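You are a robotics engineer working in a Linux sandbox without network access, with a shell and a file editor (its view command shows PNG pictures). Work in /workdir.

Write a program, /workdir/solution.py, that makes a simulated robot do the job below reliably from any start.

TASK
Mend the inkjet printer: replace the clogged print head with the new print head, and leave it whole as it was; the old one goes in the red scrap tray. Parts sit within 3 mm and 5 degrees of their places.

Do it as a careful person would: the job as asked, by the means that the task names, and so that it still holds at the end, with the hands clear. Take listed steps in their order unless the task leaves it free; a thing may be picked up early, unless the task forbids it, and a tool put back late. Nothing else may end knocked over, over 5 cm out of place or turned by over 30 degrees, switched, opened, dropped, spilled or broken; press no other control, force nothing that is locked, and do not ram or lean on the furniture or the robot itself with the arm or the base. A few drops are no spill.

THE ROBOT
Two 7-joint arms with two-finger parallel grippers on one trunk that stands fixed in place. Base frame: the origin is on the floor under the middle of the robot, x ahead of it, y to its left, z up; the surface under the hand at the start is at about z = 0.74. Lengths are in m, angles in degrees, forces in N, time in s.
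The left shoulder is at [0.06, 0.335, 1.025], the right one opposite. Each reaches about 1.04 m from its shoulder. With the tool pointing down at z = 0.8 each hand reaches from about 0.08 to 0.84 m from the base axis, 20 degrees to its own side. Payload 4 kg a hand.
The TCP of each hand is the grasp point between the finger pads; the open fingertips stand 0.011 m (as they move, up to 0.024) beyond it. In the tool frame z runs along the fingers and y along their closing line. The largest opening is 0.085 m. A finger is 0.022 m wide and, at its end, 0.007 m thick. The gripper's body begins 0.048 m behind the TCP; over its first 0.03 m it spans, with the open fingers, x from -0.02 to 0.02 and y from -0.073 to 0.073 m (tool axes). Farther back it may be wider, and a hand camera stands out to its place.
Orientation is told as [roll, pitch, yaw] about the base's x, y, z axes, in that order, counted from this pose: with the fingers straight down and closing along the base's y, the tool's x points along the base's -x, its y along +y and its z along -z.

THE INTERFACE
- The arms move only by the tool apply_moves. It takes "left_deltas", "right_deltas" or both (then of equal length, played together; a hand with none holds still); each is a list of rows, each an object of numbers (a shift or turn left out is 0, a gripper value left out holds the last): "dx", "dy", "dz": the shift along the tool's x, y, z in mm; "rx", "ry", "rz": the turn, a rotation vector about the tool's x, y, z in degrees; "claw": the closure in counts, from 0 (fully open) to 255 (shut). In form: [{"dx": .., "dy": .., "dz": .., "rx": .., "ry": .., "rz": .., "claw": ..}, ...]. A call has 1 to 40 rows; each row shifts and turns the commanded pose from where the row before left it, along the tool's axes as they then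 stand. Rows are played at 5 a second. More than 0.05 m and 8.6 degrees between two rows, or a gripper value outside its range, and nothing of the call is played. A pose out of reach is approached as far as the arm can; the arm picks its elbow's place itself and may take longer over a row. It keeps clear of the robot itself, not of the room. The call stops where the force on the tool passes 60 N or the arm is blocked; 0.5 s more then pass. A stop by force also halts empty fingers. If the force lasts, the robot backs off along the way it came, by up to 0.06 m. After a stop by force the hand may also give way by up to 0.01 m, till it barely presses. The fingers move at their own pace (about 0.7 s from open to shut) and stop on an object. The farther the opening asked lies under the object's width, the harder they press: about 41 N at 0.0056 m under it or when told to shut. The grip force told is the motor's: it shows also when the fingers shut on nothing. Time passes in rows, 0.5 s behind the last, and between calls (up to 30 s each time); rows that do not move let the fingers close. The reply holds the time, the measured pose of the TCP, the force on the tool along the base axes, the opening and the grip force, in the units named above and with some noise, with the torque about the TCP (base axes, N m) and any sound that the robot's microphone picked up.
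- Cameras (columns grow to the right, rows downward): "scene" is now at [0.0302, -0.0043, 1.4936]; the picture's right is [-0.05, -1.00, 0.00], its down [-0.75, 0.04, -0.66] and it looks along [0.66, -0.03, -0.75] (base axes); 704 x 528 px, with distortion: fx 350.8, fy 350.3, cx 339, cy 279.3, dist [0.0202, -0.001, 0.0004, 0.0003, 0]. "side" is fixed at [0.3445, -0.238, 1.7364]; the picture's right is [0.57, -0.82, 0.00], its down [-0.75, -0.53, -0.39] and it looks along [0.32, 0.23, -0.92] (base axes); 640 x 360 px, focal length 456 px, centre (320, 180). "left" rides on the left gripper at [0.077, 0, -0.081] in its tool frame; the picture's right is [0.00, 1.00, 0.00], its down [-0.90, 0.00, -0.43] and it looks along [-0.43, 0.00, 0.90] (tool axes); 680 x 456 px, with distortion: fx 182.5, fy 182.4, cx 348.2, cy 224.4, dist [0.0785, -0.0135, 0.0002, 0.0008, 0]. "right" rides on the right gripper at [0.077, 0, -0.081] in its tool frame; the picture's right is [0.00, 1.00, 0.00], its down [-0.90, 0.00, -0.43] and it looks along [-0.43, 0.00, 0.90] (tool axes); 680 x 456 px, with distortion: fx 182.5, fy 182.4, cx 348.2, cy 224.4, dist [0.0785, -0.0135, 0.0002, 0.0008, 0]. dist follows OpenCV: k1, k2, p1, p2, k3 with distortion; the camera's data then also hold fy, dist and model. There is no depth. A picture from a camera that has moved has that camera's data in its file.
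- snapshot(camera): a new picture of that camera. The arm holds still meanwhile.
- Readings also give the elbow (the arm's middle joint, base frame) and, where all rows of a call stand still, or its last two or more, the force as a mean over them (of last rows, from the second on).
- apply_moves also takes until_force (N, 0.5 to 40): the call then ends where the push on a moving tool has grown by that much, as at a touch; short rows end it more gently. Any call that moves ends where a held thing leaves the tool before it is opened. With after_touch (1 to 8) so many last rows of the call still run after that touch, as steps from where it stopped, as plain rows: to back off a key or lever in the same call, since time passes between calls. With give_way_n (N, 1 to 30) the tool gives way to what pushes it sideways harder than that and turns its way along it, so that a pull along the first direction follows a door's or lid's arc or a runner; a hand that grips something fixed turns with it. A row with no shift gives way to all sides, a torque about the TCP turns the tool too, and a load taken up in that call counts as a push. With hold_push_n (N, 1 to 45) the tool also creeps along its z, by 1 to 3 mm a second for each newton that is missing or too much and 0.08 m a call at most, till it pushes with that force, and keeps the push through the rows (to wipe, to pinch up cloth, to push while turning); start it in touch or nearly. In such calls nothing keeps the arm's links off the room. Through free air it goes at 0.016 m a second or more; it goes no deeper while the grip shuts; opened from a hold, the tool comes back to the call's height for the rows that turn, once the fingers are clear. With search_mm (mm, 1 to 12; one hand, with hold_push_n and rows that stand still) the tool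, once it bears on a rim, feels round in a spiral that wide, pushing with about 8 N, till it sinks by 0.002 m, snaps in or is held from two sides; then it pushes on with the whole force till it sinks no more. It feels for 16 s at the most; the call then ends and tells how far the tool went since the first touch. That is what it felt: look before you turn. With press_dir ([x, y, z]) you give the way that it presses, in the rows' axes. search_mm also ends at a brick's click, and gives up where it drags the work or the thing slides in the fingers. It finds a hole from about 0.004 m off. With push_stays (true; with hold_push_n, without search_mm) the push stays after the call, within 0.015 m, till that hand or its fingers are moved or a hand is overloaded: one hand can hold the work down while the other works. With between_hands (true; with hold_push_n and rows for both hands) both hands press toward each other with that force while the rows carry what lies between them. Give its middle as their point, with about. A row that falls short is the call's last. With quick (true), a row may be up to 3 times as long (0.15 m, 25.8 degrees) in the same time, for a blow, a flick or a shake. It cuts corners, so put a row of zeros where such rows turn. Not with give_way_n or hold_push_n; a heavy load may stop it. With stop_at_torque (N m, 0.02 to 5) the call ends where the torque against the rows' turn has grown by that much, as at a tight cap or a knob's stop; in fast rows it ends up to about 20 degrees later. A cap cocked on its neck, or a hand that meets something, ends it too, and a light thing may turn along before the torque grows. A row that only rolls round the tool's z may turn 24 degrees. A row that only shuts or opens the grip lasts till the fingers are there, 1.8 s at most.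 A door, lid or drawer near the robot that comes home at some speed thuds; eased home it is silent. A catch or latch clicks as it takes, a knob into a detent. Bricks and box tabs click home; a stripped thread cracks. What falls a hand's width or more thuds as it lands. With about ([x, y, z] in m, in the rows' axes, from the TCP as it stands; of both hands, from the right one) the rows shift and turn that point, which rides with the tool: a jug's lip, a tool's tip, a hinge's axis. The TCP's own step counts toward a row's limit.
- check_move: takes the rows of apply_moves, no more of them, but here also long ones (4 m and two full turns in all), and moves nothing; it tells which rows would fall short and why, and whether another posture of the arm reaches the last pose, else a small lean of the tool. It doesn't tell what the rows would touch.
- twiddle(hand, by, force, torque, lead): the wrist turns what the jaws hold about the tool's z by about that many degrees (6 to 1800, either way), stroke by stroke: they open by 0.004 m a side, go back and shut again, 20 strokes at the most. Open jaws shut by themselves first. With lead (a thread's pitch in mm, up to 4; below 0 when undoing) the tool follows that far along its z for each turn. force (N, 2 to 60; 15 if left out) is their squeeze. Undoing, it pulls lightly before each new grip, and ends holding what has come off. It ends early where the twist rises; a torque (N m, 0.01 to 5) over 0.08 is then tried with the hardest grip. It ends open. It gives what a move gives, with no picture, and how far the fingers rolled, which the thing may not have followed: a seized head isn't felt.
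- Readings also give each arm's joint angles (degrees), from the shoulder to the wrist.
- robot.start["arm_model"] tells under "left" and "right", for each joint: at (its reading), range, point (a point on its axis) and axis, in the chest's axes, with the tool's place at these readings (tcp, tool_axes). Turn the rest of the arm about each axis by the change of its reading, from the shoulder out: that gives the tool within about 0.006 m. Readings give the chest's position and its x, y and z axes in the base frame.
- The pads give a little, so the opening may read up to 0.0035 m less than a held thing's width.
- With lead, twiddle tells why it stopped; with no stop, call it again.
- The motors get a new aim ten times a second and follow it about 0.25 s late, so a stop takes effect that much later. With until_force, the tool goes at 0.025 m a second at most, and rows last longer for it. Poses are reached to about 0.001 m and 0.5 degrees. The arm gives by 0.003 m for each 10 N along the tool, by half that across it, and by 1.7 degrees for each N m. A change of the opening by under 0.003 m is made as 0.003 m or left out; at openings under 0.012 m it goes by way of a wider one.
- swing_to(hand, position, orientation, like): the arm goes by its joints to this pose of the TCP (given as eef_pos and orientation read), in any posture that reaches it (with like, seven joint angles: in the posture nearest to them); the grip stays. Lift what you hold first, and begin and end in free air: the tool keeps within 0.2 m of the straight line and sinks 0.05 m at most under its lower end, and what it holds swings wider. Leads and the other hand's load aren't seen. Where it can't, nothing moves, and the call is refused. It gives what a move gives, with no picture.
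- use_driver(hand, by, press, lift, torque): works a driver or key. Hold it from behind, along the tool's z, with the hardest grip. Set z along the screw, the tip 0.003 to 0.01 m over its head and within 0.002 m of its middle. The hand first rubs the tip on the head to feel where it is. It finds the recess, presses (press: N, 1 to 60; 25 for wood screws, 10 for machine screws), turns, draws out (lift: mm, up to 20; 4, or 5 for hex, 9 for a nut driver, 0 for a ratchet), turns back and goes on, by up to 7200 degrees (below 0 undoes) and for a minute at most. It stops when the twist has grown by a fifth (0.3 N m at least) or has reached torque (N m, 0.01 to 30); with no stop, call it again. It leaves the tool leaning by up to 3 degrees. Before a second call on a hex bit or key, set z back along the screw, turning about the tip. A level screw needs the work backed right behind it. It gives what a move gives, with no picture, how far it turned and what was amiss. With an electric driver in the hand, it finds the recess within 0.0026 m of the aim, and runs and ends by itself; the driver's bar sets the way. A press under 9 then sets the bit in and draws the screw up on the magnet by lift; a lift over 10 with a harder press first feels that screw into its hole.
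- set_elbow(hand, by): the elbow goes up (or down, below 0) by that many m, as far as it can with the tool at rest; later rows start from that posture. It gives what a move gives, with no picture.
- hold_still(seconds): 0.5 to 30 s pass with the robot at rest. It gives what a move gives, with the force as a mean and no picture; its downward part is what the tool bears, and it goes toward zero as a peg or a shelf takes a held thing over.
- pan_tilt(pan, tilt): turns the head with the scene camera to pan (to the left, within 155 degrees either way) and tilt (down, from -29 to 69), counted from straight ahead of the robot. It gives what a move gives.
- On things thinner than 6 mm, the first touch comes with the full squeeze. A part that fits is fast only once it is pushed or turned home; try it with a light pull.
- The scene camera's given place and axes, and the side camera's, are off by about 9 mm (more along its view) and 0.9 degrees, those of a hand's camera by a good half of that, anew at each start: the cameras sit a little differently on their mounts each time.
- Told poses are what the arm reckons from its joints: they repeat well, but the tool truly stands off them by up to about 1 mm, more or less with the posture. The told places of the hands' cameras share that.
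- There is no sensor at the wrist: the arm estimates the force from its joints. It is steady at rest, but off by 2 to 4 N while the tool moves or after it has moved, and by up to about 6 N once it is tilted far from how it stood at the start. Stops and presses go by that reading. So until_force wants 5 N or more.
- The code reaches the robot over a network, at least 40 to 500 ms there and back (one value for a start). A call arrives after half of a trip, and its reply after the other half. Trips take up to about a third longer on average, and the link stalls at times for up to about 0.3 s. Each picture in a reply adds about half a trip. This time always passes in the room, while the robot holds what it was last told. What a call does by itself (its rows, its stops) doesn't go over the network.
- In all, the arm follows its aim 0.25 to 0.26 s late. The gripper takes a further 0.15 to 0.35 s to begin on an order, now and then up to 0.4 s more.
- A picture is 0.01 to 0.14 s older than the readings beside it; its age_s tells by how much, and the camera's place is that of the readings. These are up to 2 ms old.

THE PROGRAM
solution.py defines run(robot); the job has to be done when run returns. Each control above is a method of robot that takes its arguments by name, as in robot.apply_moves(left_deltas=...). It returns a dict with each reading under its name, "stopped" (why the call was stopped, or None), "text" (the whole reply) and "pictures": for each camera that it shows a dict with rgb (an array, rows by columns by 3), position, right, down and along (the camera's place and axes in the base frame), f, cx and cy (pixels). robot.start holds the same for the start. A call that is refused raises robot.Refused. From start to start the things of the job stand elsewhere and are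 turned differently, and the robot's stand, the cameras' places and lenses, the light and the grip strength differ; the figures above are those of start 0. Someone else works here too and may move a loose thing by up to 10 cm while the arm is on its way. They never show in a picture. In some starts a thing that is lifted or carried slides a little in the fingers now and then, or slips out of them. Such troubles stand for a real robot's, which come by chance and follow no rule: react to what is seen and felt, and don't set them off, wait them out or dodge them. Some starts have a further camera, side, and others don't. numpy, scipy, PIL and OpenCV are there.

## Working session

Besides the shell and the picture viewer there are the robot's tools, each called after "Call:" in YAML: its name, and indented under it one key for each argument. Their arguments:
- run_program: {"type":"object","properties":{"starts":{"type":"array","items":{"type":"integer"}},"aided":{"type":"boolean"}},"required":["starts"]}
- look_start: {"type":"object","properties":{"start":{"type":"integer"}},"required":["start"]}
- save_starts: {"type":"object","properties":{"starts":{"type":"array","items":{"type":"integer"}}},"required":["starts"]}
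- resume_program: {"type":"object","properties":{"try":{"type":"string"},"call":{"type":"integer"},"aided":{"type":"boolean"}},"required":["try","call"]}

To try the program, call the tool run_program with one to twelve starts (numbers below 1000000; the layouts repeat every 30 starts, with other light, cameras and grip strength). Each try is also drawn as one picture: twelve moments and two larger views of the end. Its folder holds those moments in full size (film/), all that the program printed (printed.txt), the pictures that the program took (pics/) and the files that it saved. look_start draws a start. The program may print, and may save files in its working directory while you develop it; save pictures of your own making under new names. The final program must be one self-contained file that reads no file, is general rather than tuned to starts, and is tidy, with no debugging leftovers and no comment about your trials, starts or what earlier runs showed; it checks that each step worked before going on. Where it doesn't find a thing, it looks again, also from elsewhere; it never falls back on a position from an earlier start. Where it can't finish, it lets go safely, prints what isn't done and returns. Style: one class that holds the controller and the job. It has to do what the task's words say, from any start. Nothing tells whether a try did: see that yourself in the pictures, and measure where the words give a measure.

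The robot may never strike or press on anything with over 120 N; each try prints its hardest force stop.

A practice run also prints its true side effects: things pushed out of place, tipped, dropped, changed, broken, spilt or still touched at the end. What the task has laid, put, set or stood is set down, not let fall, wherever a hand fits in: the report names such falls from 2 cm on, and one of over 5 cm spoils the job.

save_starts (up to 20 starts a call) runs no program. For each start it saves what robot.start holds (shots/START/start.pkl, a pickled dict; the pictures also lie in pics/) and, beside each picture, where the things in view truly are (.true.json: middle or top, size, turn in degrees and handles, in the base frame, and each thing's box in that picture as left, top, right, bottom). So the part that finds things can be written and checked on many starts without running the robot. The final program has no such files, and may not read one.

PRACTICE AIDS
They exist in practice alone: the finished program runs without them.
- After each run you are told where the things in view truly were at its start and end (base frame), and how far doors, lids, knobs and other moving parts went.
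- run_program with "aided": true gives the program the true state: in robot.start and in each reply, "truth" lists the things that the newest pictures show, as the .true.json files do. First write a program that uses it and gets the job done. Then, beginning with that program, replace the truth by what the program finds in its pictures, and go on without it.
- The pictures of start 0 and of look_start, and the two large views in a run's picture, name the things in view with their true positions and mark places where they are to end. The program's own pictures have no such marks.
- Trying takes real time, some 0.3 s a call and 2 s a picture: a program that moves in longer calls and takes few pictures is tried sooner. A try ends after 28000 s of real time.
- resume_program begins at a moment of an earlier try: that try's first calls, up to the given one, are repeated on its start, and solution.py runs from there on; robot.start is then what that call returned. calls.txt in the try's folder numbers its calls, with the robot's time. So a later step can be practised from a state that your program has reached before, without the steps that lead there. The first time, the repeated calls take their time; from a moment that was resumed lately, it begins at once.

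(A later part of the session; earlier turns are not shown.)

```bash
cd /workdir && sed -n 1,330p src/f_job.py
```

```text
# ---------------------------------------------------------------- the job

PARKED = {hand: tool_pose((0.32, 0.52 * side, 1.02), 180 + 35 * side) for hand, side in (("left", 1), ("right", -1))}
PARKED_JOINTS = [-35, 5, 0, 105, 0, 70, 0]
STAGING = {"colour cartridge": (-0.18, -0.15, 0), "black cartridge": (-0.18, -0.06, 0),  # in the printer's frame
           "old head": (-0.18, 0.1, 0), "new head": (-0.18, 0.1, 0)}
BRACE = tool_pose((-0.091, 0.06, 0.084), 35, (-31, -22, 0)) @ rigid((0, 0, -0.024))  # fingertips on the front ledge
STRONG_REACH = 0.53  # from the shoulder to where an arm can still pull a part off
STILL = [{"dx": 0.0}] * 2
FLAT, TIPPED = (8, 8, 1, 0.3, 0.3, 8), (8, 8, 8, 10, 10, 10)  # slacks of a thing at rest
SLIDE = (4, 0.5, 3, 0.15, 4, 0.3)  # slack of a part between the fingers
SLIDES = rigid(*np.split(grid(np.arange(-12, 13, 2) * MM, [0], np.arange(-6, 17, 2) * MM, [0], np.arange(-24, 25, 4), [0]), 2, 1))
NUDGES = np.array([(0, 0, 0), (0, 1.5, 0), (0, -1.5, 0), (1.5, 0, 0), (-1.5, 0, 0), (0, 3, 0), (0, -3, 0)]) * MM


class Setback(Exception):
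    """A step did not work out, and is worth another go."""


class Impasse(Exception):
    """The job cannot be finished."""


class PrinterRepair:
    """Drives the two arms and changes the print head."""

    def __init__(self, robot):
        self.robot, self.readings, self.sounds = robot, robot.start, ""
        self.mounts = dict.fromkeys(("scene", "left", "right"), np.eye(4))
        self.places = {}  # the poses of the things that are at rest
        self.clutter, self.bulk = relief([]), np.zeros(MAP_SHAPE, bool)
        self.home = self.held = self.lost = self.vouched = None
        self.latched, self.shunned = set(), []

    # ------------------------------------------------------------ readings and moves

    def tool(self, hand):
        pose = rigid(self.readings[f"{hand}_eef_pos"])
        pose[:3, :3] = Rotation.from_euler("xyz", self.readings[f"{hand}_orientation"], degrees=True).as_matrix()
        return pose @ DOWN

    def width(self, hand):
        return self.readings[f"{hand}_gripper_width"]

    def force(self, hand):
        return np.array(self.readings[f"{hand}_force"])

    def holds(self, hand):
        return self.held is not None and self.held.hand == hand

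    def play(self, hand, rows, **options):
        """Plays rows, watching the part in the fingers; tells whether the arm was stopped."""
        for first in range(0, len(rows), 40):
            self.readings = self.robot.apply_moves(**{f"{hand}_deltas": rows[first:first + 40]}, **options)
            self.sounds += str(self.readings.get("heard", ""))
            if self.held and self.width(self.held.hand) < 0.003:
                held, self.held = self.held, None
                self.lost = held.name, (self.tool(held.hand) @ held.grip)[:3, 3]
                raise Setback(f"the {held.name} slipped out of the fingers")
            if self.readings["stopped"]:
                return True
        return False

    def set_opening(self, hand, width):
        self.play(hand, [{"claw": round(255 * max(1 - width / WIDEST, 0))}])

    def shift(self, hand, step):
        """Shifts the arm's aim along the base's axes, whether or not the tool can follow."""
        tool = self.tool(hand)
        self.play(hand, rows_along(steps_through(hand, [tool, shifted(tool, step)], 0.01)) + STILL)

    def follow(self, hand, path):
        """Goes through free air along a path of poses, and settles on the last."""
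        poses = np.concatenate([[self.tool(hand)], path])
        for _ in range(4):
            stopped = self.play(hand, rows_along(poses) + STILL)
            distance, angle = gap(self.tool(hand), path[-1])
            if stopped or distance > 0.02:
                self.shunned.append((hand, path[-1]))
                raise Setback(f"the {hand} arm did not get where it was going")
            if distance < 0.8 * MM and angle < 0.4:
                return
            poses = steps_through(hand, [self.tool(hand), path[-1]], 0.01)

    def glide(self, hand, target, pitch=0.012):
        self.follow(hand, between(hand, self.tool(hand), target, pitch))

    def feel(self, hand, target, force=6):
        """Goes slowly toward a pose until the tool meets something; tells how far short it stays."""
        short = np.inf
        while True:
            before = short
            stopped = self.play(hand, rows_along(steps_through(hand, [self.tool(hand), target], 0.005)), until_force=force)
            short = gap(self.tool(hand), target)[0]
            if not stopped or before - short < 2 * MM:
                return short

    def bulk_of(self, hand):
        """Points of the gripper and of what it holds, in the tool's frame."""
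        points = gripper_points(round(self.width(hand) / MM))[::2]
        if self.holds(hand):
            shape = SHAPES[self.held.name]
            return np.vstack([points, place(self.held.grip, np.vstack([shape.corners, shape.skin]))])
        return points

    def ceiling(self, hand):
        """The heights that a hand keeps above: a part is carried low, an empty hand gives things a wide berth."""
        margin, clearance = (0.015, 0.01) if self.holds(hand) else (0.03, 0.03)
        return widened(self.heights(), margin) + clearance

    def travel(self, hand, target):
        waypoints, pitch = [self.tool(hand), target], 0.015 if self.holds(hand) else 0.03
        if self.holds(hand) and gap(*waypoints)[0] > 0.1:
            waypoints.insert(1, detour(hand, *waypoints, self.heights()))
        path = route(hand, waypoints, self.bulk_of(hand), self.ceiling(hand), pitch)
        samples = path[np.linspace(0, len(path) - 1, min(len(path), 40)).astype(int)]
        if "fall short" in self.robot.check_move(**{f"{hand}_deltas": rows_along(samples)})["text"]:
            self.shunned.append((hand, target))
            raise Setback(f"the {hand} arm cannot reach there")
        self.follow(hand, path[1:])

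    def park(self, *hands):
        for hand in hands:
            if gap(self.tool(hand), PARKED[hand])[0] > 0.03:
                self.travel(hand, PARKED[hand])

    def make_way_for(self, hand):
        self.park("left" if hand == "right" else "right")

    def let_go(self, hand, opening):
        """Opens the fingers and draws them back along their length."""
        self.held = None
        self.set_opening(hand, opening)
        self.glide(hand, self.tool(hand) @ STANDOFF)

    # ------------------------------------------------------------ what is where

    def things(self, *without):
        return [(SHAPES[name], pose) for name, pose in self.places.items() if name not in without]

    def heights(self, *without):
        return np.maximum(self.clutter, relief(self.things(*without)))

    def seat(self, name):
        return self.places["printer"] @ SEATS[name]

    def seated(self):
        return [name for name in SEATS if name in self.places and np.less(gap(self.places[name], self.seat(name)), (0.004, 6)).all()]

    def move_printer(self, motion):
        for name in ["printer", *self.seated()]:
            self.places[name] = motion @ self.places[name]

    def lies_flat(self, name):
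        return (SHAPES[name].rests[:, 2, :3] @ self.places[name][2, :3]).max() > np.cos(np.radians(2))

    def has_arrived(self, name, goal):
        pose = self.places[name]
        on_table = pose[2, 3] + underside(SHAPES[name], pose) < TABLE_Z + 0.01
        if goal == "tray":
            return on_table and abs(place(inverse(self.places["tray"]) @ pose, SHAPES[name].corners)[:, :2]).max() < 0.064
        return name in self.latched if goal == "printer" else on_table and tilt_of(pose) < 3

    # ------------------------------------------------------------ looking

    def look(self, camera):
        picture = self.robot.snapshot(camera=camera)["pictures"][camera]
        blockers = [(gripper_shape(self.width(hand)), self.tool(hand)) for hand in SHOULDERS]
        return make_view(picture, self.mounts[camera], blockers)

    def load(self):
        return [(SHAPES[self.held.name], self.tool(self.held.hand) @ self.held.grip)] if self.held else []

    def look_around(self, middle, hand=None):
        """Views of a point from several sides, by the hand that gets there best."""
        hand = hand or (self.held.hand if self.held else min(SHOULDERS, key=lambda h: np.linalg.norm(middle - SHOULDERS[h])))
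        self.make_way_for(hand)
        if not self.held:
            self.set_opening(hand, WIDEST)
        views = []
        for pose in viewpoints(hand, middle, self.bulk_of(hand), self.ceiling(hand)):
            try:
                self.travel(hand, pose)
            except Setback:
                if self.readings["stopped"]:
                    raise
                continue
            views.append(self.look(hand))
            views[-1].blockers += self.load()
        return views

    def search(self, name, views, middle, radius, pitch, turns, slack):
        """The best sighting of a thing in weighed views, within so far of a point."""
        places = middle[:2] + grid(*[np.arange(-radius, radius, pitch)] * 2)
        others = self.things(name)
        places = places[np.argsort(map_at(self.bulk, places), kind="stable")[:max((~map_at(self.bulk, places)).sum(), 9)]]
        return recognise(views, SHAPES[name], turns, places, relief(others), others, slack)

    def weighed(self, views, *without):
        for view in views:
            weigh(view, self.things(*without), self.bulk)
        return views

    def align(self, camera, views, slack, mount_slack=(0,) * 6):
        """Fits the printer with what sits in it, and the camera on its mount; tells whether the edges agree."""
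        names, pivot = ["printer", *self.seated()], self.places["printer"] @ rigid(0.1 * UP)
        group, state = [(SHAPES[name], self.places[name]) for name in names], np.zeros(12)
        if any(mount_slack):
            state = rough_state(self.weighed(views, *names), group, slack, pivot, mount_slack)
        motion, mount, share = fit(views, group, self.things(*names) + self.load(), slack, pivot, mount_slack, state, (6, 5, 4, 3, 2, 2))
        if share > 0.55:
            self.move_printer(motion)
            self.mounts[camera] = self.mounts[camera] @ mount
            for view in views:
                view.pose = view.pose @ mount
        return share > 0.55

    def measure_printer(self, mount_slack):
        """Looks at the printer closely with the right hand, to tell its place and that of the hand's camera."""
        for height in (0.1, 0.14, 0.18):
            views = self.look_around(self.places["printer"][:3, 3] + height * UP, "right")
            if views and self.align("right", views, (20, 20, 0.5, 0.03, 0.03, 3), mount_slack):
                return
        raise Impasse("the printer cannot be made out")

    def find_printer(self):
        shape, places = SHAPES["printer"], grid(np.arange(0.3, 1, 0.015), np.arange(-0.6, 0.6, 0.015))
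        for pan in (0, 25, -25):
            self.readings = self.robot.pan_tilt(pan=pan, tilt=50)
            views = self.weighed([self.look("scene")])
            poses = resting_poses(views, shape, yawed(np.arange(-20, 21, 5)), places, self.clutter)
            sighting = best_sighting(views, shape, shortlist(views, shape, poses, 3), [], FLAT)
            if sighting.sure:
                self.places["printer"] = sighting.pose
                self.places.update({name: self.seat(name) for name in ("old head", "black cartridge", "colour cartridge")})
                return
        raise Impasse("the printer is not to be seen")

    def survey(self):
        """Finds the tray and the new head, and charts what else is on the table."""
        self.park("left", "right")
        view, printer = self.look("scene"), self.places["printer"][:3, 3]
        self.align("scene", [view], (0,) * 6, (8, 8, 15, 0.9, 0.9, 0.9))
        for name in ("tray", "new head"):
            sighting = self.search(name, self.weighed([view]), printer, 0.55, 0.008, with_yaws(np.eye(4)), FLAT)
            self.places[name] = sighting.pose
            self.clutter, self.bulk = chart_clutter(view, self.things())
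        self.look_around_printer_with_left()

    def look_around_printer_with_left(self):
        views = self.look_around(place(self.places["printer"], np.array([(-0.05, 0.1, 0.08)]))[0], "left")
        if not views or not self.align("left", views, (0.7, 0.7, 0.5, 0.03, 0.03, 0.1), (4, 4, 10, 0.7, 0.7, 0.7)):
            print("The left camera could not be checked against the printer.")

    def confirm(self, name, view):
        """Checks in a close view that a thing is where it is believed to be, and trues its pose."""
        shape, pose, others = SHAPES[name], self.places[name], self.things(name) + self.load()
        if name == "printer" or name in self.seated():
            if not self.align("right", [view], (1.5, 1.5, 0.3, 0.03, 0.03, 0.4)):
                self.measure_printer((1, 1, 2, 0.2, 0.2, 0.2))
                raise Setback("the printer has shifted")
            return
        weigh(view, others, self.bulk)
        steps = grid(*[np.arange(-12, 13, 3) * MM] * 2, [0], [0], [0], np.arange(-15, 16, 5))
        poses = shifted(rigid(steps[:, :3], steps[:, 3:]) @ shifted(pose, -pose[:3, 3]), pose[:3, 3])
        slack = FLAT if self.lies_flat(name) else (2, 2, 1, 2, 2, 2)
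        sighting = best_sighting([view], shape, [pose, *shortlist([view], shape, poses, 2)], others, slack)
        if sighting.sure:
            self.places[name] = sighting.pose
        elif self.vouched != name:
            self.lost = name, pose[:3, 3]
            raise Setback(f"the {name} is not where it was")

    def inspect(self, name, middle):
        """The best sighting of a thing, lying in any way, in fresh views of a place; None if there is none."""
        views, shape = self.weighed(self.look_around(middle)), SHAPES[name]
        if not views:
            return None
        sightings = [self.search(name, views, middle, 0.14, 0.006, with_yaws(shape.rests[:1 if name == "tray" else None]), FLAT)]
        if name != "tray":
            sightings.append(refine(views, shape, self.seat(name), self.things(), (1, 1, 1.5, 1, 1, 1)))
            sightings.append(self.search(name, views, middle, 0.14, 0.006, ALL_TURNS, TIPPED))
            sightings[-1].merit -= 0.06
        return max((sighting for sighting in sightings if sighting.sure), key=lambda sighting: sighting.merit, default=None)

    def hideouts(self, name, last):
        """Where to look for a lost thing: where it last was, where the head camera suggests, then all round."""
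        yield last
        if not self.held:
            self.park("left", "right")
        views = self.weighed([self.look("scene")])
        yield self.search(name, views, last, 0.5, 0.008, with_yaws(SHAPES[name].rests, 30), FLAT).pose[:3, 3]
        printer = self.places["printer"]
        places = place(printer, grid([-0.22, -0.03, 0.16], [-0.3, -0.1, 0.1, 0.3, 0.5], [0.05]))
        yield from sorted(places, key=lambda middle: np.linalg.norm(middle - last))

    def hunt(self):
        name, last = self.lost
        before = self.places.get(name)
        for middle in self.hideouts(name, np.append(last[:2], map_at(self.heights(name), last) + 0.02)):
            self.places.pop(name, None)
            sighting = self.inspect(name, middle)
            if sighting and np.linalg.norm(sighting.pose[:2, 3] - middle[:2]) > 0.06:
                sighting = self.inspect(name, sighting.pose[:3, 3]) or sighting
            if sighting:
                self.places[name], self.lost = sighting.pose, None
                self.vouched = name if before is not None and gap(before, sighting.pose)[0] < 0.008 else None
                return
        raise Impasse(f"the {name} is not to be found")

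    def see_grip(self, view):
        """The pose of the held part in the tool's frame, as the hand's camera has it; None if it is unclear."""
        shape, tool, others = SHAPES[self.held.name], self.tool(self.held.hand), self.things()
        poses = shortlist(self.weighed([view]), shape, tool @ SLIDES @ self.held.grip, 3)
        sighting = best_sighting([view], shape, [tool @ self.held.grip, *poses], others, SLIDE, tool)
        return inverse(tool) @ sighting.pose if sighting.edges > 0.5 and sighting.colours > 0.5 else None

    def track_grip(self, view):
        """Follows a slide of the held part by how its look has changed."""
        held, seen = self.held, self.see_grip(view)
        if seen is not None and np.greater(gap(held.seen, seen), (2 * MM, 3)).any():
            held.grip, held.seen = seen @ inverse(held.seen) @ held.grip, seen

    # ------------------------------------------------------------ choosing

    def cost(self, hand, poses):
        """The effort of tool poses, more near those that have failed."""
        costs = effort(hand, poses)
```

```bash
cd /workdir && sed -n 331,760p src/f_job.py; cat dev/debug.py; cat dev/build.sh
```

```text
        for pose in (pose for owner, pose in self.shunned if owner == hand):
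            alike = np.einsum("...ij,ij", poses[..., :3, :3], pose[:3, :3]) > 2.96
            costs = costs + 4 * (alike & (np.linalg.norm(poses[..., :2, 3] - pose[:2, 3], axis=-1) < 0.06))
        return costs

    def destinations(self, name, goal):
        """Poses in which a part may be set down and their costs; on the table, upright and handy is best."""
        shape, heights = SHAPES[name], self.heights(name)
        turns = with_yaws(shape.rests)
        turns[:, 2, 3] = -underside(shape, turns)
        wish = place(self.places["printer"], np.array([STAGING[name]]))[0]
        spots = wish * (1, 1, 0) + grid(*[np.arange(-0.18, 0.19, 0.03)] * 2, [TABLE_Z])
        spots = spots[map_at(widened(heights + self.bulk, 0.06), spots) < TABLE_Z + 0.005]
        spots = spots[np.argsort(np.linalg.norm(spots - wish, axis=1))[:14]]
        poses = shifted(turns, spots[:, None])
        upright = poses[:, ::len(shape.rests)]
        finisher = "left" if goal == "tray" else "right"
        handy = np.min([effort(finisher, upright @ grasp.pose) for grasp in grasps_of(name) if grasp.seating], 0)
        costs = (7 + np.minimum(handy, 6).repeat(len(shape.rests), 1) + 10 * np.linalg.norm(spots - wish, axis=1)[:, None]
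                 + tilt_of(turns) / 8 + 3 * np.maximum(turns[:, 0, 2], 0))
        poses, costs = poses.reshape(-1, 4, 4), costs.ravel()
        if goal == "tray":
            poses = np.concatenate([poses, self.places["tray"] @ shifted(turns, 0.004 * UP)])
            costs = np.append(costs, tilt_of(turns) / 90)
        return SimpleNamespace(poses=poses, costs=costs, spots=len(spots) * len(turns), heights=widened(heights, CELL))

    def best_put(self, name, goal, hand, grip, width, choices):
        """Where a part held in this way is best set down: cost, pose and what takes it (None for the table)."""
        puts = [(np.inf, None, None)]
        if goal == "printer" and hand == "right" and fit_to_seat(name, grip):
            puts.append((self.cost(hand, self.seat(name) @ inverse(grip)), self.seat(name), "printer"))
        tools = choices.poses @ inverse(grip)
        costs = choices.costs + self.cost(hand, tools)
        for batch in np.argsort(costs)[:48].reshape(-1, 8):
            batch = batch[clear_of(choices.heights, tools[batch], width, 0.012)]
            if len(batch):
                puts.append((costs[batch[0]], choices.poses[batch[0]], "tray" if batch[0] >= choices.spots else None))
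                break
        return min(puts, key=lambda put: put[0])

    def best_pick(self, name, goal):
        """The hand, the grasp and the fingers' gape that serve best to take a part on toward its goal."""
        pose, grasps = self.places[name], grasps_of(name)
        if name in self.seated():
            return "right", next(g for g in grasps if g.seating and g.pose[1, 0] < 0), 0.018  # camera away from the brace
        choices, tools = self.destinations(name, goal), pose @ np.array([grasp.pose for grasp in grasps])
        picks = []
        for hand in SHOULDERS:
            costs = self.cost(hand, tools)
            for k in np.flatnonzero(costs < np.inf):
                gape = next((g for g in (0.02, 0.014, 0.009) if clear_of(choices.heights, tools[k:k + 1], grasps[k].width, g)[0]), None)
                if gape:
                    put = self.best_put(name, goal, hand, inverse(grasps[k].pose), grasps[k].width, choices)
                    picks.append((costs[k] + grasps[k].cost - 200 * gape + put[0], hand, grasps[k], gape))
        best = min(picks, key=lambda pick: pick[0], default=[np.inf])
        if best[0] == np.inf:
            raise Impasse(f"the {name} lies where it cannot be taken")
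        return best[1:]

    # ------------------------------------------------------------ taking and putting

    def pick(self, name, goal):
        hand, grasp, gape = self.best_pick(name, goal)
        self.make_way_for(hand)
        self.set_opening(hand, grasp.width + gape)
        self.travel(hand, self.places[name] @ grasp.pose @ STANDOFF)
        self.confirm(name, self.look(hand))
        target = self.places[name] @ grasp.pose
        self.glide(hand, target @ STANDOFF)
        self.vouched, seated = None, name in self.seated()
        if self.feel(hand, target @ rigid((0, 0, -0.003)), 7) < 0.006:
            self.glide(hand, target)
            resting = self.force(hand)
            self.set_opening(hand, 0)
            if abs(self.width(hand) - grasp.width) < 0.004:
                grip = inverse(self.tool(hand)) @ self.places.pop(name)
                self.held = SimpleNamespace(name=name, hand=hand, grip=grip, seen=grip, width=grasp.width, gape=gape)
                self.take_hold(seated, resting)
                return
        self.shunned.append((hand, target))
        self.lost = name, self.places[name][:3, 3]
        self.let_go(hand, grasp.width + gape)
        raise Setback(f"the fingers missed the {name}")

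    def take_hold(self, seated, resting):
        """Notes how the part just gripped looks in the hand, and pulls it free if it sits in the printer."""
        held = self.held
        seen = self.see_grip(self.look(held.hand))
        if seen is not None:
            held.seen = seen
            if not seated and np.greater(gap(held.grip, seen), (0.005, 6)).any():
                held.grip = seen
        if seated and not self.pull_free(resting):
            self.places[held.name] = self.seat(held.name)
            self.let_go(held.hand, held.width + held.gape)
            self.readings = self.robot.set_elbow(hand="right", by=-0.1)
            raise Setback(f"the {held.name} did not come off")

    def pull_free(self, resting):
        """Holds the printer down with the left hand while the right one pulls its part up."""
        brace = self.places["printer"] @ BRACE
        self.set_opening("left", 0)
        self.travel("left", shifted(brace, 0.015 * UP) @ STANDOFF @ STANDOFF)
        self.glide("left", shifted(brace, 0.015 * UP))
        free = False
        if 0.005 < self.feel("left", shifted(brace, -0.012 * UP)) < 0.02:
            down = (-UP @ self.tool("left")[:3, :3]).tolist()
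            self.play("left", STILL * 3, hold_push_n=18, press_dir=down, push_stays=True)
            free = self.strain(3 * MM, resting, "pop")
        self.glide("left", shifted(brace, 0.015 * UP) @ STANDOFF @ STANDOFF, 0.02)
        self.park("left")
        return free

    def strain(self, step, resting, sound):
        """Pulls or pushes the held part in small upright steps till it gives, then takes the load off."""
        start, ordered, self.sounds = self.tool("right")[:3, 3], np.zeros(3), ""
        for _ in range(16):
            load = self.force("right") - resting
            gave = sound in self.sounds or self.tool("right")[2, 3] - start[2] > 0.008
            if gave or abs(load[2]) > 48:
                break
            ease = np.clip(0.15 * load[:2], -1, 1) * MM + (0.07 * step, 0) if step > 0 else (0, 0)
            ordered += (*ease, step)
            self.shift("right", (*ease, step))
        self.shift("right", self.tool("right")[:3, 3] - start - ordered)
        return gave

    def put(self, goal):
        held = self.held
        hand, name = held.hand, held.name
        cost, pose, taker = self.best_put(name, goal, hand, held.grip, held.width, self.destinations(name, goal))
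        if cost == np.inf:
            raise Impasse(f"there is nowhere to put the {name}")
        hover = pose @ inverse(held.grip)
        rise = rise_needed(self.ceiling(hand), hover[None], self.bulk_of(hand))[0]
        self.travel(hand, shifted(hover, rise * UP))
        view = self.look(hand)
        self.track_grip(view)
        if taker:
            before = self.places[taker]
            self.confirm(taker, view)
            pose = self.places[taker] @ inverse(before) @ pose
        target = pose @ inverse(held.grip)
        if gap(hover, target)[0] > 0.02 or taker == "printer" and not fit_to_seat(name, held.grip):
            raise Setback(f"the {name} has slid in the fingers")
        if taker == "printer":
            latched = self.insert(target, rise)
        else:
            latched = False
            self.set_down(target, rise)
        self.places[name] = pose
        self.let_go(hand, held.width + 0.016)
        self.shunned.clear()
        if latched:
            self.latched.add(name)
        self.confirm(name, self.look(hand))

    def set_down(self, target, rise):
        hand = self.held.hand
        self.glide(hand, shifted(target, rise * UP))
        if self.feel(hand, shifted(target, -0.015 * UP)) > 0.03:
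            self.shunned.append((hand, target))
            self.glide(hand, shifted(self.tool(hand), 0.01 * UP))
            raise Setback(f"something lies where the {self.held.name} was to go")

    def insert(self, target, rise):
        """Lowers the held part into its seat, a little to the side if it meets a rim, and presses it till it snaps in."""
        for nudge in NUDGES:
            self.glide("right", shifted(target, nudge + rise * UP))
            resting, self.sounds = self.force("right"), ""
            short = self.feel("right", shifted(target, nudge - 0.015 * UP), 7)
            if short < 0.024:
                if "snap" in self.sounds or self.strain(-3 * MM, resting, "snap"):
                    return True
                break
            rise = short - 0.01
            self.glide("right", shifted(target, nudge + rise * UP))
        self.shunned += [("right", target)]
        raise Setback(f"the {self.held.name} did not go into its seat")

    def bring(self, name, goal):
        """Takes a part to the table, the tray or the printer, by as many grasps as it needs."""
        for _ in range(30):
            try:
                if self.lost:
                    self.hunt()
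                elif self.held:
                    self.put(goal)
                elif self.has_arrived(name, goal):
                    return
                else:
                    self.pick(name, goal)
            except Setback as setback:
                print(f"Trying again: {setback}.")
        raise Impasse(f"the {name} could not be brought to the {goal}")

    # ------------------------------------------------------------ the printer as a whole

    def slide_printer(self, goal):
        """Slides the printer to a pose by its front ledge, gripped in line with its middle."""
        for _ in range(3):
            printer = self.places["printer"]
            way = (inverse(printer) @ goal)[:2, 3]
            if np.less(gap(printer, goal), (0.012, 3)).all():
                return True
            ledge = tool_pose((-0.092, np.clip(-0.116 * way[1] / (way[0] or MM), -0.105, 0.105), 0.09), 90)
            self.make_way_for("right")
            self.set_opening("right", 0.045)
            self.travel("right", printer @ ledge @ STANDOFF)
            if self.feel("right", printer @ ledge, 7) < 0.006:
                self.set_opening("right", 0)
                if abs(self.width("right") - 0.02) < 0.005:
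                    self.play("right", rows_along(steps_through("right", [self.tool("right"), goal @ ledge], 0.008)) + STILL)
                    self.move_printer(rigid((self.tool("right") - printer @ ledge)[:3, 3] * (1, 1, 0)))
            self.let_go("right", 0.045)
            self.measure_printer((1, 1, 2, 0.2, 0.2, 0.2))
        return gap(self.places["printer"], goal)[0] < 0.03

    def work_place(self):
        """Where the printer is near enough for the right arm to pull its parts off."""
        outward = self.home[:3, 3] - SHOULDERS["right"]
        slant = np.radians(np.clip(1.6 * azimuth_of(outward), -42, 42))
        poses = shifted(self.home, np.multiply.outer(np.arange(0, -0.25, -0.005), (np.cos(slant), np.sin(slant), 0)))
        reach = np.linalg.norm(poses[:, :2, 3] + 0.01 - SHOULDERS["right"][:2], axis=1)
        return poses[abs(reach - STRONG_REACH).argmin()] if reach[0] > STRONG_REACH else self.home

    def rest_place(self):
        """The printer's first place, or the nearest to it where it does not run into the tray."""
        steps = grid(*[np.arange(-0.03, 0.031, 0.005)] * 2, [0])
        poses, shape = shifted(self.home, steps), SHAPES["printer"]
        heights = widened(relief([(SHAPES["tray"], self.places["tray"])]), 0.008)
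        covered = (map_at(heights, place(poses, shape.outline)) > TABLE_Z + MM).sum(1)
        return poses[(covered + 100 * np.linalg.norm(steps, axis=1)).argmin()]

    # ------------------------------------------------------------ the steps

    def prepare(self):
        for hand, pose in PARKED.items():
            try:
                self.readings = self.robot.swing_to(
                    hand=hand, position=pose[:3, 3].tolist(), orientation=[0, 0, float(yaw_of(pose @ DOWN))], like=PARKED_JOINTS)
            except self.robot.Refused:
                self.park(hand)
        self.find_printer()
        self.measure_printer((4, 4, 10, 0.7, 0.7, 0.7))
        self.home = self.places["printer"]
        self.survey()
        self.slide_printer(self.work_place())

    def mend(self):
        steps = [("colour cartridge", "table"), ("black cartridge", "table"), ("old head", "tray"),
                 ("new head", "printer"), ("black cartridge", "printer"), ("colour cartridge", "printer")]
        try:
            self.prepare()
            while steps:
                self.bring(*steps[0])
                steps.pop(0)
        except (Impasse, Setback, self.robot.Refused) as reason:
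            print(f"Stopping: {reason}. Not done: " + ", ".join(f"{name} to the {goal}" for name, goal in steps) + ".")
        self.tidy_up()
        if not steps:
            print("The new head and both cartridges are seated, and the old head lies in the tray.")

    def tidy_up(self):
        """Sets down what is still held, slides the printer back and takes the hands away."""
        try:
            if self.held:
                held = self.held
                self.feel(held.hand, shifted(self.tool(held.hand), -0.2 * UP))
                self.let_go(held.hand, held.width + held.gape)
            if "tray" in self.places and not self.slide_printer(self.rest_place()):
                print("Not done: the printer is not back in its place.")
            self.park("left", "right")
        except (Impasse, Setback, self.robot.Refused) as reason:
            print(f"Not done: tidying up, as {reason}.")


def run(robot):
    PrinterRepair(robot).mend()


# ================================================================ development logging
import pickle as _pickle, time as _time, traceback as _tb
_NAMES={'colour cartridge':'colour ink cartridge','black cartridge':'black ink cartridge','old head':'clogged print head','new head':'new print head','tray':'red scrap tray','printer':'inkjet printer'}
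np.set_printoptions(suppress=True,linewidth=220)
def _show(T): return 'p%s r%s'%((T[:3,3]*1e3).round(1).tolist(),turn_of(T).round(1).tolist())
def _tp(T): return 'p%s yaw %.1f tilt %.1f'%((T[:3,3]*1e3).round(1).tolist(),yaw_of(T),tilt_of(T))
class _Spy:
    def __init__(s,r): s._r=r; s.truth={}; s.fresh=[]; s.n=0; s.calls=0; s.start=r.start; s.Refused=r.Refused
    def __getattr__(s,k):
        f=getattr(s._r,k)
        def g(**kw):
            rep=f(**kw); s.calls+=1
            if rep.get('truth'):
                s.fresh=rep['truth']
                for o in rep['truth']: s.truth[o['name']]=o
            if k=='snapshot': s.pic=rep['pictures'][kw['camera']]
            elif k=='check_move':
                if 'fall short' in rep['text']: print('      CHECK',rep['text'][:400].replace('\n',' '))
            else:
                h=kw.get('hand') or ('left' if 'left_deltas' in kw else 'right'); rows=kw.get(h+'_deltas',[])
                print('      #%d %s'%(s.calls,k[:5]),h[0],len(rows),'t',rep['t'],rep[h+'_eef_pos'],rep[h+'_orientation'],'F',rep[h+'_force'],'w',rep[h+'_gripper_width'],'j',[round(j) for j in rep[h+'_joint angles']],{a:b for a,b in kw.items() if a=='until_force'} or '',(rep['stopped'] or '')[:90],rep.get('heard',''))
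            return rep
        return g
def _true(spy,name):
    for o in spy.fresh:
        if o['name']==_NAMES[name]:
            T=rigid(o['centre'],(0,0,o['yaw']+90))
            if name=='printer': T[:3,3]-=T[:3,0]*0.024
            if name in('printer','tray'): T[2,3]=0.74
            return T,o['tilt']
def _err(self,name,pose):
    t=_true(self.robot,name)
    if t is None: return '%s: %s'%(name,_tp(pose))
    return '%s: %s ERR %s dyaw %.1f (true tilt %d)'%(name,_tp(pose),((pose-t[0])[:3,3]*1e3).round(1).tolist(),(yaw_of(pose)-yaw_of(t[0])+180)%360-180,t[1])
_fit,_best=fit,best_sighting
def fit(views,group,*a,**k):
    r=_fit(views,group,*a,**k)
    if len(group)>1 or len(a)>3 and np.any(a[3]): print('    fit share %.2f'%r[2],'mount',_show(r[1]))
    return r
def best_sighting(*a,**k):
    r=_best(*a,**k); print('    sighting e %.2f c %.2f o %.2f'%(r.edges,r.colours,r.odds),'SURE' if r.sure else 'unsure',_tp(r.pose)); return r
class _Debug(PrinterRepair):
    def look(self,camera):
        v=super().look(camera); r=self.robot; r.n+=1; tag='%03d_%s'%(r.n,camera)
        print('    look',tag)
        state={k:x for k,x in vars(self).items() if k not in('robot','readings','clutter','bulk')}
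        _pickle.dump(dict(r.pic,hand=camera,rep={k:x for k,x in self.readings.items() if k!='pictures'},truth=r.fresh,state=state),open(tag+'.pkl','wb'))
        return v
    def survey(self):
        super().survey(); np.savez_compressed('clutter.npz',clutter=self.clutter,bulk=self.bulk)
        print('  survey',[_tp(self.places[n]) for n in('tray','new head')])
    def confirm(self,name,view):
        print('  confirm',name); super().confirm(name,view); print('  confirmed',_err(self,name,self.places[name]))
    def measure_printer(self,*a):
        super().measure_printer(*a); print('  measured',_err(self,'printer',self.places['printer']),'mount',_show(self.mounts['right']))
    def hunt(self):
        n=self.lost[0]; print('HUNT',self.lost); t=_time.time(); super().hunt(); print('  found',_err(self,n,self.places[n]),'%.0f s'%(_time.time()-t))
    def see_grip(self,view):
        s=super().see_grip(view); h=self.held; T=self.tool(h.hand)
        print('  grip known',_err(self,h.name,T@h.grip))
        if s is not None: print('  grip seen ',_err(self,h.name,T@s),'| vs ref %.1f mm %.1f deg'%(gap(h.seen,s)[0]*1e3,gap(h.seen,s)[1]))
        return s
    def best_pick(self,name,goal):
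        t=_time.time(); r=super().best_pick(name,goal); print('PICK',name,goal,r[0],'seating',r[1].seating,'w',round(r[1].width*1e3),'gape',r[2],_tp(self.places[name]@r[1].pose@DOWN),'%.1f s'%(_time.time()-t)); return r
    def put(self,goal):
        print('PUT',self.held.name,goal); super().put(goal)
    def slide_printer(self,goal):
        print('SLIDE to',_tp(goal)); return super().slide_printer(goal)
def run(robot):
    t=_time.time()
    try: _Debug(_Spy(robot)).mend()
    except Exception: print(_tb.format_exc())
    print('real time %.0f s, cpu %.0f s'%(_time.time()-t,_time.process_time()))
#!/bin/bash
cd /workdir; cat src/*.py > solution.py
for f in "$@"; do cat dev/$f.py >> solution.py; done
python3 -c "import ast;ast.parse(open('solution.py').read())" && wc -l solution.py
```

```bash
cd /workdir && ls runs; grep -n "Trying\|HUNT\|found\|PICK\|PUT\|SLIDE" runs/012_start0/printed.txt | cut -c1-200
```

```text
003_start0
004_start0
005_start0
006_start0
007_start0
007_start1
008_start0
009_start1
009_start2
010_start3
010_start4
010_start5
010_start6
010_start7
010_start8
011_start18
012_start0
012_start4
37:SLIDE to p[573.3, -265.2, 740.4] yaw 0.7 tilt 0.2
64:PICK colour cartridge table right seating True w 53 gape 0.018 p[588.8, -271.1, 883.9] yaw 91.3 tilt 0.2 0.1 s
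95:PUT colour cartridge table
97:Trying again: the right arm did not get where it was going.
98:PUT colour cartridge table
100:Trying again: the colour cartridge slipped out of the fingers.
101:HUNT ('colour cartridge', array([ 0.40672193, -0.41465643,  0.77522486]))
168:  found colour cartridge: p[591.4, -335.0, 814.7] yaw -135.8 tilt 89.9 ERR [-1.6, -1.0, -0.3] dyaw 1.2 (true tilt 90) 216 s
169:PICK colour cartridge table right seating False w 30 gape 0.02 p[573.0, -352.8, 840.2] yaw -135.9 tilt 44.9 0.3 s
187:PUT colour cartridge table
204:PICK black cartridge table right seating True w 53 gape 0.018 p[588.1, -244.2, 883.7] yaw 91.3 tilt 0.2 0.1 s
238:PUT black cartridge table
244:Trying again: the black cartridge has slid in the fingers.
245:PUT black cartridge table
262:PICK old head tray right seating True w 8 gape 0.018 p[556.2, -260.9, 867.0] yaw 91.4 tilt 0.2 0.2 s
299:PUT old head tray
317:PICK new head printer left seating False w 8 gape 0.02 p[758.3, 46.2, 795.6] yaw 179.8 tilt 15.0 0.5 s
334:PUT new head printer
353:PICK new head printer right seating True w 8 gape 0.02 p[395.0, -191.9, 795.8] yaw 166.4 tilt 0.2 0.4 s
373:PUT new head printer
398:PICK black cartridge printer right seating True w 53 gape 0.02 p[406.6, -325.7, 799.1] yaw -179.6 tilt 0.1 0.3 s
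416:PUT black cartridge printer
433:PICK black cartridge printer right seating True w 53 gape 0.02 p[407.1, -323.6, 799.3] yaw -150.1 tilt 0.1 0.2 s
449:PUT black cartridge printer
478:PICK colour cartridge printer right seating True w 53 gape 0.02 p[407.5, -412.8, 799.6] yaw 136.2 tilt 0.1 0.2 s
494:PUT colour cartridge printer
519:SLIDE to p[665.6, -242.3, 740.4] yaw 0.7 tilt 0.2
```

```bash
cd /workdir && sed -n 36,125p runs/012_start0/printed.txt | cut -c1-260
```

```text
  survey ['p[615.3, 55.6, 739.8] yaw -179.4 tilt 0.1', 'p[762.8, 74.1, 764.6] yaw 89.8 tilt 0.0']
SLIDE to p[573.3, -265.2, 740.4] yaw 0.7 tilt 0.2
      #35 apply l 28 t 97.0 [0.319, 0.5197, 1.0215] [-0.2, -0.2, -144.9] F [-1.2, 0.9, 1.0] w 0.0853 j [-11, 4, 27, 108, -2, 69, 4]   
      #36 apply l 3 t 98.4 [0.3198, 0.5197, 1.0193] [0.1, 0.2, -144.8] F [-1.1, 0.7, 0.2] w 0.0853 j [-11, 4, 27, 108, -2, 68, 4]   
      #37 apply r 1 t 100.0 [0.3203, -0.5199, 1.0205] [-0.2, 0.0, 145.3] F [1.1, 0.0, -0.6] w 0.0451 j [-55, 5, -20, 107, 2, 69, 0]   
      #39 apply r 17 t 104.8 [0.5759, -0.271, 0.8894] [-0.1, 0.1, 90.6] F [1.3, -0.4, 1.0] w 0.0451 j [-4, 38, -17, 84, 12, 59, -106]   
      #40 apply r 3 t 106.2 [0.5758, -0.2711, 0.891] [-0.2, 0.1, 90.6] F [1.7, 0.0, 0.1] w 0.0451 j [-4, 38, -17, 84, 12, 60, -106]   
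      #41 apply r 3 t 107.6 [0.5759, -0.2699, 0.8898] [-0.1, 0.1, 90.6] F [1.8, -0.8, 0.7] w 0.0451 j [-4, 38, -17, 84, 12, 59, -106]   
      #42 apply r 12 t 110.8 [0.5759, -0.2715, 0.8291] [-0.1, 0.4, 90.5] F [1.3, -0.7, -0.1] w 0.0451 j [-2, 43, -15, 88, 13, 51, -107] {'until_force': 7}  
      #43 apply r 1 t 112.6 [0.5747, -0.272, 0.8298] [0.1, 0.5, 90.3] F [-1.3, -0.4, 1.5] w 0.02 j [-2, 42, -15, 88, 13, 51, -107]   
      #44 apply r 15 t 116.4 [0.4935, -0.2927, 0.8319] [-1.0, 0.0, 90.6] F [16.8, 6.2, -1.2] w 0.02 j [-6, 34, -16, 107, 14, 40, -107]   
      #45 apply r 1 t 118.8 [0.4932, -0.2928, 0.8319] [-0.8, 0.0, 90.6] F [1.1, 0.2, 0.1] w 0.0448 j [-6, 34, -16, 106, 13, 41, -106]   
      #46 apply r 7 t 121.0 [0.4819, -0.2969, 0.8893] [-0.3, 0.5, 90.6] F [1.2, -0.8, -0.5] w 0.0448 j [-7, 27, -17, 104, 11, 50, -104]   
      #47 apply r 4 t 122.6 [0.4925, -0.2928, 0.8915] [-0.8, 0.0, 90.6] F [0.8, -0.5, 0.5] w 0.0448 j [-7, 28, -17, 103, 10, 50, -104]   
      #48 apply r 1 t 124.2 [0.4924, -0.2928, 0.8915] [-0.8, 0.0, 90.6] F [0.7, -0.5, 0.5] w 0.0848 j [-7, 28, -17, 103, 10, 50, -104]   
      #50 apply r 8 t 127.2 [0.5855, -0.2597, 0.941] [-0.1, -0.5, 83.4] F [1.9, -0.6, -0.4] w 0.0848 j [-2, 36, -15, 78, 9, 68, -111]   
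      #51 apply r 3 t 128.6 [0.5857, -0.261, 0.9403] [-0.2, 0.4, 82.9] F [0.2, -0.8, 0.2] w 0.0848 j [-1, 36, -15, 78, 10, 68, -112]   
      #52 apply r 3 t 130.0 [0.5856, -0.2598, 0.9401] [0.3, -0.1, 83.4] F [0.9, -1.0, 1.6] w 0.0848 j [-1, 36, -15, 77, 9, 68, -111]   
      #53 apply r 3 t 131.4 [0.5849, -0.2609, 0.9405] [-0.2, -0.1, 82.9] F [2.7, 0.0, -0.5] w 0.0848 j [-1, 36, -15, 78, 9, 68, -112]   
    look 009_right
      #56 apply r 18 t 136.8 [0.5853, -0.261, 0.9407] [0.1, -0.1, -172.0] F [1.4, -1.1, -0.2] w 0.0848 j [-14, 41, -41, 77, 27, 72, -20]   
    look 010_right
      #59 apply r 18 t 142.1 [0.5848, -0.2611, 0.9402] [-0.1, 0.3, -66.9] F [1.1, 0.3, -1.3] w 0.0848 j [-23, 50, -65, 76, 45, 80, 73]   
      #60 apply r 3 t 143.6 [0.586, -0.2603, 0.941] [0.1, -0.1, -66.9] F [1.3, -0.3, -0.6] w 0.0848 j [-23, 50, -65, 76, 45, 80, 73]   
      #61 apply r 3 t 145.0 [0.5847, -0.2604, 0.9401] [0.1, -0.2, -66.9] F [0.9, -0.4, -0.3] w 0.0848 j [-23, 50, -65, 77, 45, 80, 73]   
    look 011_right
    fit share 0.83 mount p[0.1, -0.1, 0.1] r[0.0, -0.1, -0.0]
  measured printer: p[583.9, -260.6, 740.3] yaw 1.3 tilt 0.2 ERR [-1.1, -2.2, 0.3] dyaw 0.3 (true tilt 0) mount p[-0.8, 0.3, -6.5] r[-0.1, 0.1, -0.4]
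PICK colour cartridge table right seating True w 53 gape 0.018 p[588.8, -271.1, 883.9] yaw 91.3 tilt 0.2 0.1 s
      #63 apply r 1 t 151.4 [0.5847, -0.2604, 0.94] [0.1, -0.2, -66.9] F [0.9, -0.4, -0.4] w 0.0707 j [-23, 50, -65, 77, 45, 80, 73]   
      #65 apply r 30 t 158.8 [0.5892, -0.27, 0.9424] [-0.2, -0.1, 91.2] F [1.1, 0.0, 0.7] w 0.0707 j [-3, 36, -17, 77, 10, 68, -103]   
      #66 apply r 3 t 160.2 [0.5886, -0.2715, 0.9438] [-0.2, 0.4, 91.2] F [0.0, -0.8, 1.4] w 0.0707 j [-3, 36, -17, 77, 11, 69, -103]   
    look 012_right
  confirm colour cartridge
    fit share 0.86 mount p[0.0, 0.0, 0.0] r[0.0, 0.0, 0.0]
  confirmed colour cartridge: p[588.8, -271.2, 850.2] yaw 1.3 tilt 0.2 ERR [-1.2, -2.2, 0.2] dyaw 0.3 (true tilt 0)
      #68 apply r 3 t 162.3 [0.5884, -0.271, 0.9442] [0.1, 0.1, 91.6] F [2.2, -0.3, 0.4] w 0.0707 j [-3, 36, -17, 76, 11, 69, -103]   
      #69 apply r 12 t 165.5 [0.5885, -0.2708, 0.8859] [-0.1, 0.1, 91.3] F [0.2, -0.2, -0.1] w 0.0707 j [-3, 40, -17, 82, 12, 60, -105] {'until_force': 7}  
      #70 apply r 3 t 166.9 [0.5885, -0.2717, 0.8842] [-0.1, 0.1, 91.3] F [1.5, 0.4, 0.2] w 0.0707 j [-4, 40, -17, 82, 12, 60, -104]   
      #71 apply r 1 t 168.8 [0.5894, -0.2718, 0.8845] [-0.3, 0.1, 91.3] F [3.3, -0.5, -1.1] w 0.0537 j [-4, 40, -17, 82, 12, 60, -104]   
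    look 013_right
    sighting e 0.86 c 0.84 o 0.51 SURE p[589.1, -271.6, 849.8] yaw 1.4 tilt 1.0
  grip known colour cartridge: p[588.8, -271.2, 850.2] yaw 1.3 tilt 0.2 ERR [-1.2, -2.2, 0.2] dyaw 0.3 (true tilt 0)
  grip seen  colour cartridge: p[589.1, -271.6, 849.8] yaw 1.4 tilt 1.0 ERR [-0.9, -2.6, -0.2] dyaw 0.4 (true tilt 0) | vs ref 0.6 mm 0.9 deg
      #73 apply l 1 t 172.2 [0.3202, 0.5197, 1.0192] [0.1, 0.2, -144.9] F [0.7, -0.7, -0.9] w 0.0 j [-11, 4, 27, 108, -2, 68, 4]   
      #75 apply l 32 t 180.0 [0.4369, -0.1308, 0.9529] [-38.2, 0.2, 36.4] F [-0.2, 1.7, -0.5] w 0.0 j [42, 25, -9, 108, 7, 10, 88]   
      #76 apply l 3 t 181.4 [0.4379, -0.1309, 0.952] [-38.1, -0.5, 36.4] F [0.0, 1.5, -1.8] w 0.0 j [44, 25, -8, 108, 7, 10, 87]   
      #77 apply l 13 t 184.7 [0.4822, -0.1902, 0.8575] [-38.3, -0.2, 36.4] F [-0.6, 2.5, -1.5] w 0.0 j [47, 41, -4, 99, 9, 2, 85]   
      #78 apply l 6 t 186.7 [0.4828, -0.191, 0.8462] [-38.6, -0.2, 36.4] F [-0.3, 1.3, -0.5] w 0.0 j [47, 43, -4, 99, 9, 0, 85] {'until_force': 6} stopped in row 5 (left hand): the force on the tool changed by as much as was asked; the c 
      #79 apply l 4 t 188.1 [0.4827, -0.191, 0.8463] [-38.1, -0.5, 36.4] F [-1.0, 1.2, 0.5] w 0.0 j [48, 43, -3, 99, 9, 1, 85] {'until_force': 6} stopped in row 3 (left hand): the force on the tool changed by as much as was asked; the c 
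      #80 apply l 6 t 190.1 [0.4829, -0.1913, 0.8461] [-39.2, -0.3, 36.3] F [-5.7, 9.3, 18.3] w 0.0 j [48, 43, -3, 100, 10, -2, 85]   
      #81 apply r 3 t 191.5 [0.5893, -0.2718, 0.8845] [-0.3, 0.1, 91.2] F [4.2, -1.1, -6.0] w 0.0532 j [-3, 40, -17, 82, 12, 60, -104]   
      #82 apply r 3 t 193.0 [0.5894, -0.2718, 0.8846] [-0.2, 0.0, 91.2] F [3.5, 0.4, -11.4] w 0.0532 j [-3, 40, -17, 82, 12, 60, -104]   
      #83 apply r 3 t 194.5 [0.5902, -0.2718, 0.894] [-0.3, 0.0, 91.3] F [0.9, 0.5, -1.3] w 0.0537 j [-4, 39, -17, 81, 12, 61, -104]   pop
      #84 apply r 3 t 196.0 [0.5898, -0.2718, 0.8943] [-0.3, 0.1, 91.3] F [1.4, 0.5, -1.2] w 0.0537 j [-4, 39, -17, 81, 12, 61, -104]   
      #85 apply l 9 t 198.5 [0.439, -0.1326, 0.9388] [-37.0, -0.3, 36.7] F [-1.2, 3.1, 0.1] w 0.0 j [44, 26, -8, 107, 10, 10, 84]   
      #86 apply l 4 t 200.2 [0.4378, -0.1313, 0.9516] [-38.1, -0.2, 36.3] F [0.1, 1.3, -1.2] w 0.0 j [42, 25, -10, 108, 10, 10, 85]   
      #88 apply l 32 t 207.9 [0.3206, 0.5204, 1.0176] [0.4, 0.0, -145.2] F [0.1, -0.1, 0.5] w 0.0 j [-20, 4, 18, 108, -2, 68, 4]   
      #89 apply l 3 t 209.3 [0.3196, 0.5201, 1.0199] [-0.3, -0.1, -145.2] F [-0.2, -0.8, 0.0] w 0.0 j [-20, 4, 18, 108, -1, 69, 3]   
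PUT colour cartridge table
      #91 apply r 28 t 212.5 [0.5337, -0.2844, 0.9465] [-0.2, 0.1, 102.6] F [1.2, 0.1, 0.0] w 0.0124 j [-8, 29, -20, 89, 11, 64, -92]  stopped in row 8 (right hand): the held thing left the tool; the commanded pose is now the 
Trying again: the right arm did not get where it was going.
PUT colour cartridge table
      #93 apply r 23 t 219.0 [0.4076, -0.4143, 0.8095] [-0.3, -0.2, 165.1] F [1.1, 0.1, 1.0] w 0.0 j [-35, 33, -29, 121, 28, 33, -29]   
Trying again: the colour cartridge slipped out of the fingers.
HUNT ('colour cartridge', array([ 0.40672193, -0.41465643,  0.77522486]))
      #94 apply r 1 t 221.2 [0.4077, -0.4143, 0.8096] [-0.2, -0.2, 165.1] F [1.1, 0.1, 1.0] w 0.0848 j [-35, 33, -29, 121, 28, 33, -29]   
      #96 apply r 17 t 226.1 [0.4069, -0.4147, 0.8771] [-0.2, -0.2, 62.1] F [0.4, -1.1, -0.2] w 0.0848 j [-19, 20, -6, 118, 3, 42, -107]   
    look 014_right
      #99 apply r 18 t 231.6 [0.4065, -0.4149, 0.8605] [0.3, -0.1, 167.0] F [1.3, 0.0, 0.1] w 0.0848 j [-39, 26, -33, 118, 22, 42, -22]   
    look 015_right
      #102 apply r 18 t 236.9 [0.407, -0.4148, 0.8772] [0.1, 0.2, -88.1] F [1.2, 0.0, -0.5] w 0.0848 j [-58, 36, -64, 116, 40, 54, 64]   
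    look 016_right
    sighting e 0.64 c 0.78 o 0.01 unsure p[535.7, -283.7, 885.1] yaw -178.9 tilt 0.0
    sighting e 0.58 c 0.78 o 0.01 unsure p[533.9, -283.7, 886.1] yaw 1.2 tilt 90.0
    sighting e 0.39 c 0.82 o -0.01 unsure p[541.1, -369.3, 822.3] yaw 179.3 tilt 54.6
    sighting e 0.40 c 0.84 o -0.01 unsure p[540.0, -369.7, 823.1] yaw -178.1 tilt 54.4
      #105 apply r 20 t 255.3 [0.3206, -0.5199, 1.0198] [0.0, 0.0, 145.2] F [0.8, -0.1, 0.2] w 0.0848 j [-76, 7, -44, 106, 5, 69, -4]   
    look 017_scene
    sighting e 0.37 c 0.53 o 0.57 unsure p[894.6, -93.2, 765.6] yaw 104.7 tilt 0.0
    sighting e 0.39 c 0.53 o 0.51 unsure p[894.7, -93.1, 765.6] yaw 109.1 tilt 0.1
      #107 apply r 1 t 260.1 [0.3206, -0.5199, 1.0198] [0.0, 0.0, 145.2] F [0.8, -0.2, 0.2] w 0.0848 j [-76, 7, -44, 106, 5, 69, -4]   
      #109 apply r 28 t 267.1 [0.8478, -0.1089, 0.8752] [-29.1, -7.4, 92.8] F [0.9, -0.3, 0.7] w 0.0848 j [9, 61, -20, 47, 24, 44, -116]   
      #110 apply r 3 t 268.5 [0.8467, -0.107, 0.877] [-29.1, -7.4, 93.3] F [1.6, 0.2, 0.4] w 0.0848 j [9, 61, -20, 47, 24, 44, -115]   
    look 018_right
      #113 apply r 18 t 273.8 [0.8457, -0.1074, 0.8523] [-0.2, 30.2, -164.0] F [-0.3, 0.1, 1.0] w 0.0848 j [4, 65, -37, 49, 45, 45, -21]   
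      #114 apply r 3 t 275.2 [0.8472, -0.1062, 0.8522] [0.4, 30.0, -163.7] F [0.7, 0.4, -0.2] w 0.0848 j [4, 66, -36, 48, 45, 46, -21]   
      #115 apply r 3 t 276.6 [0.8463, -0.1081, 0.8524] [-0.1, 29.8, -163.9] F [0.8, 0.3, 0.2] w 0.0848 j [4, 66, -37, 48, 45, 46, -20]   
      #116 apply r 3 t 278.0 [0.8474, -0.1069, 0.852] [-0.1, 29.8, -163.9] F [0.0, 0.0, 0.9] w 0.0848 j [4, 66, -37, 48, 45, 46, -20]   
    look 019_right
```

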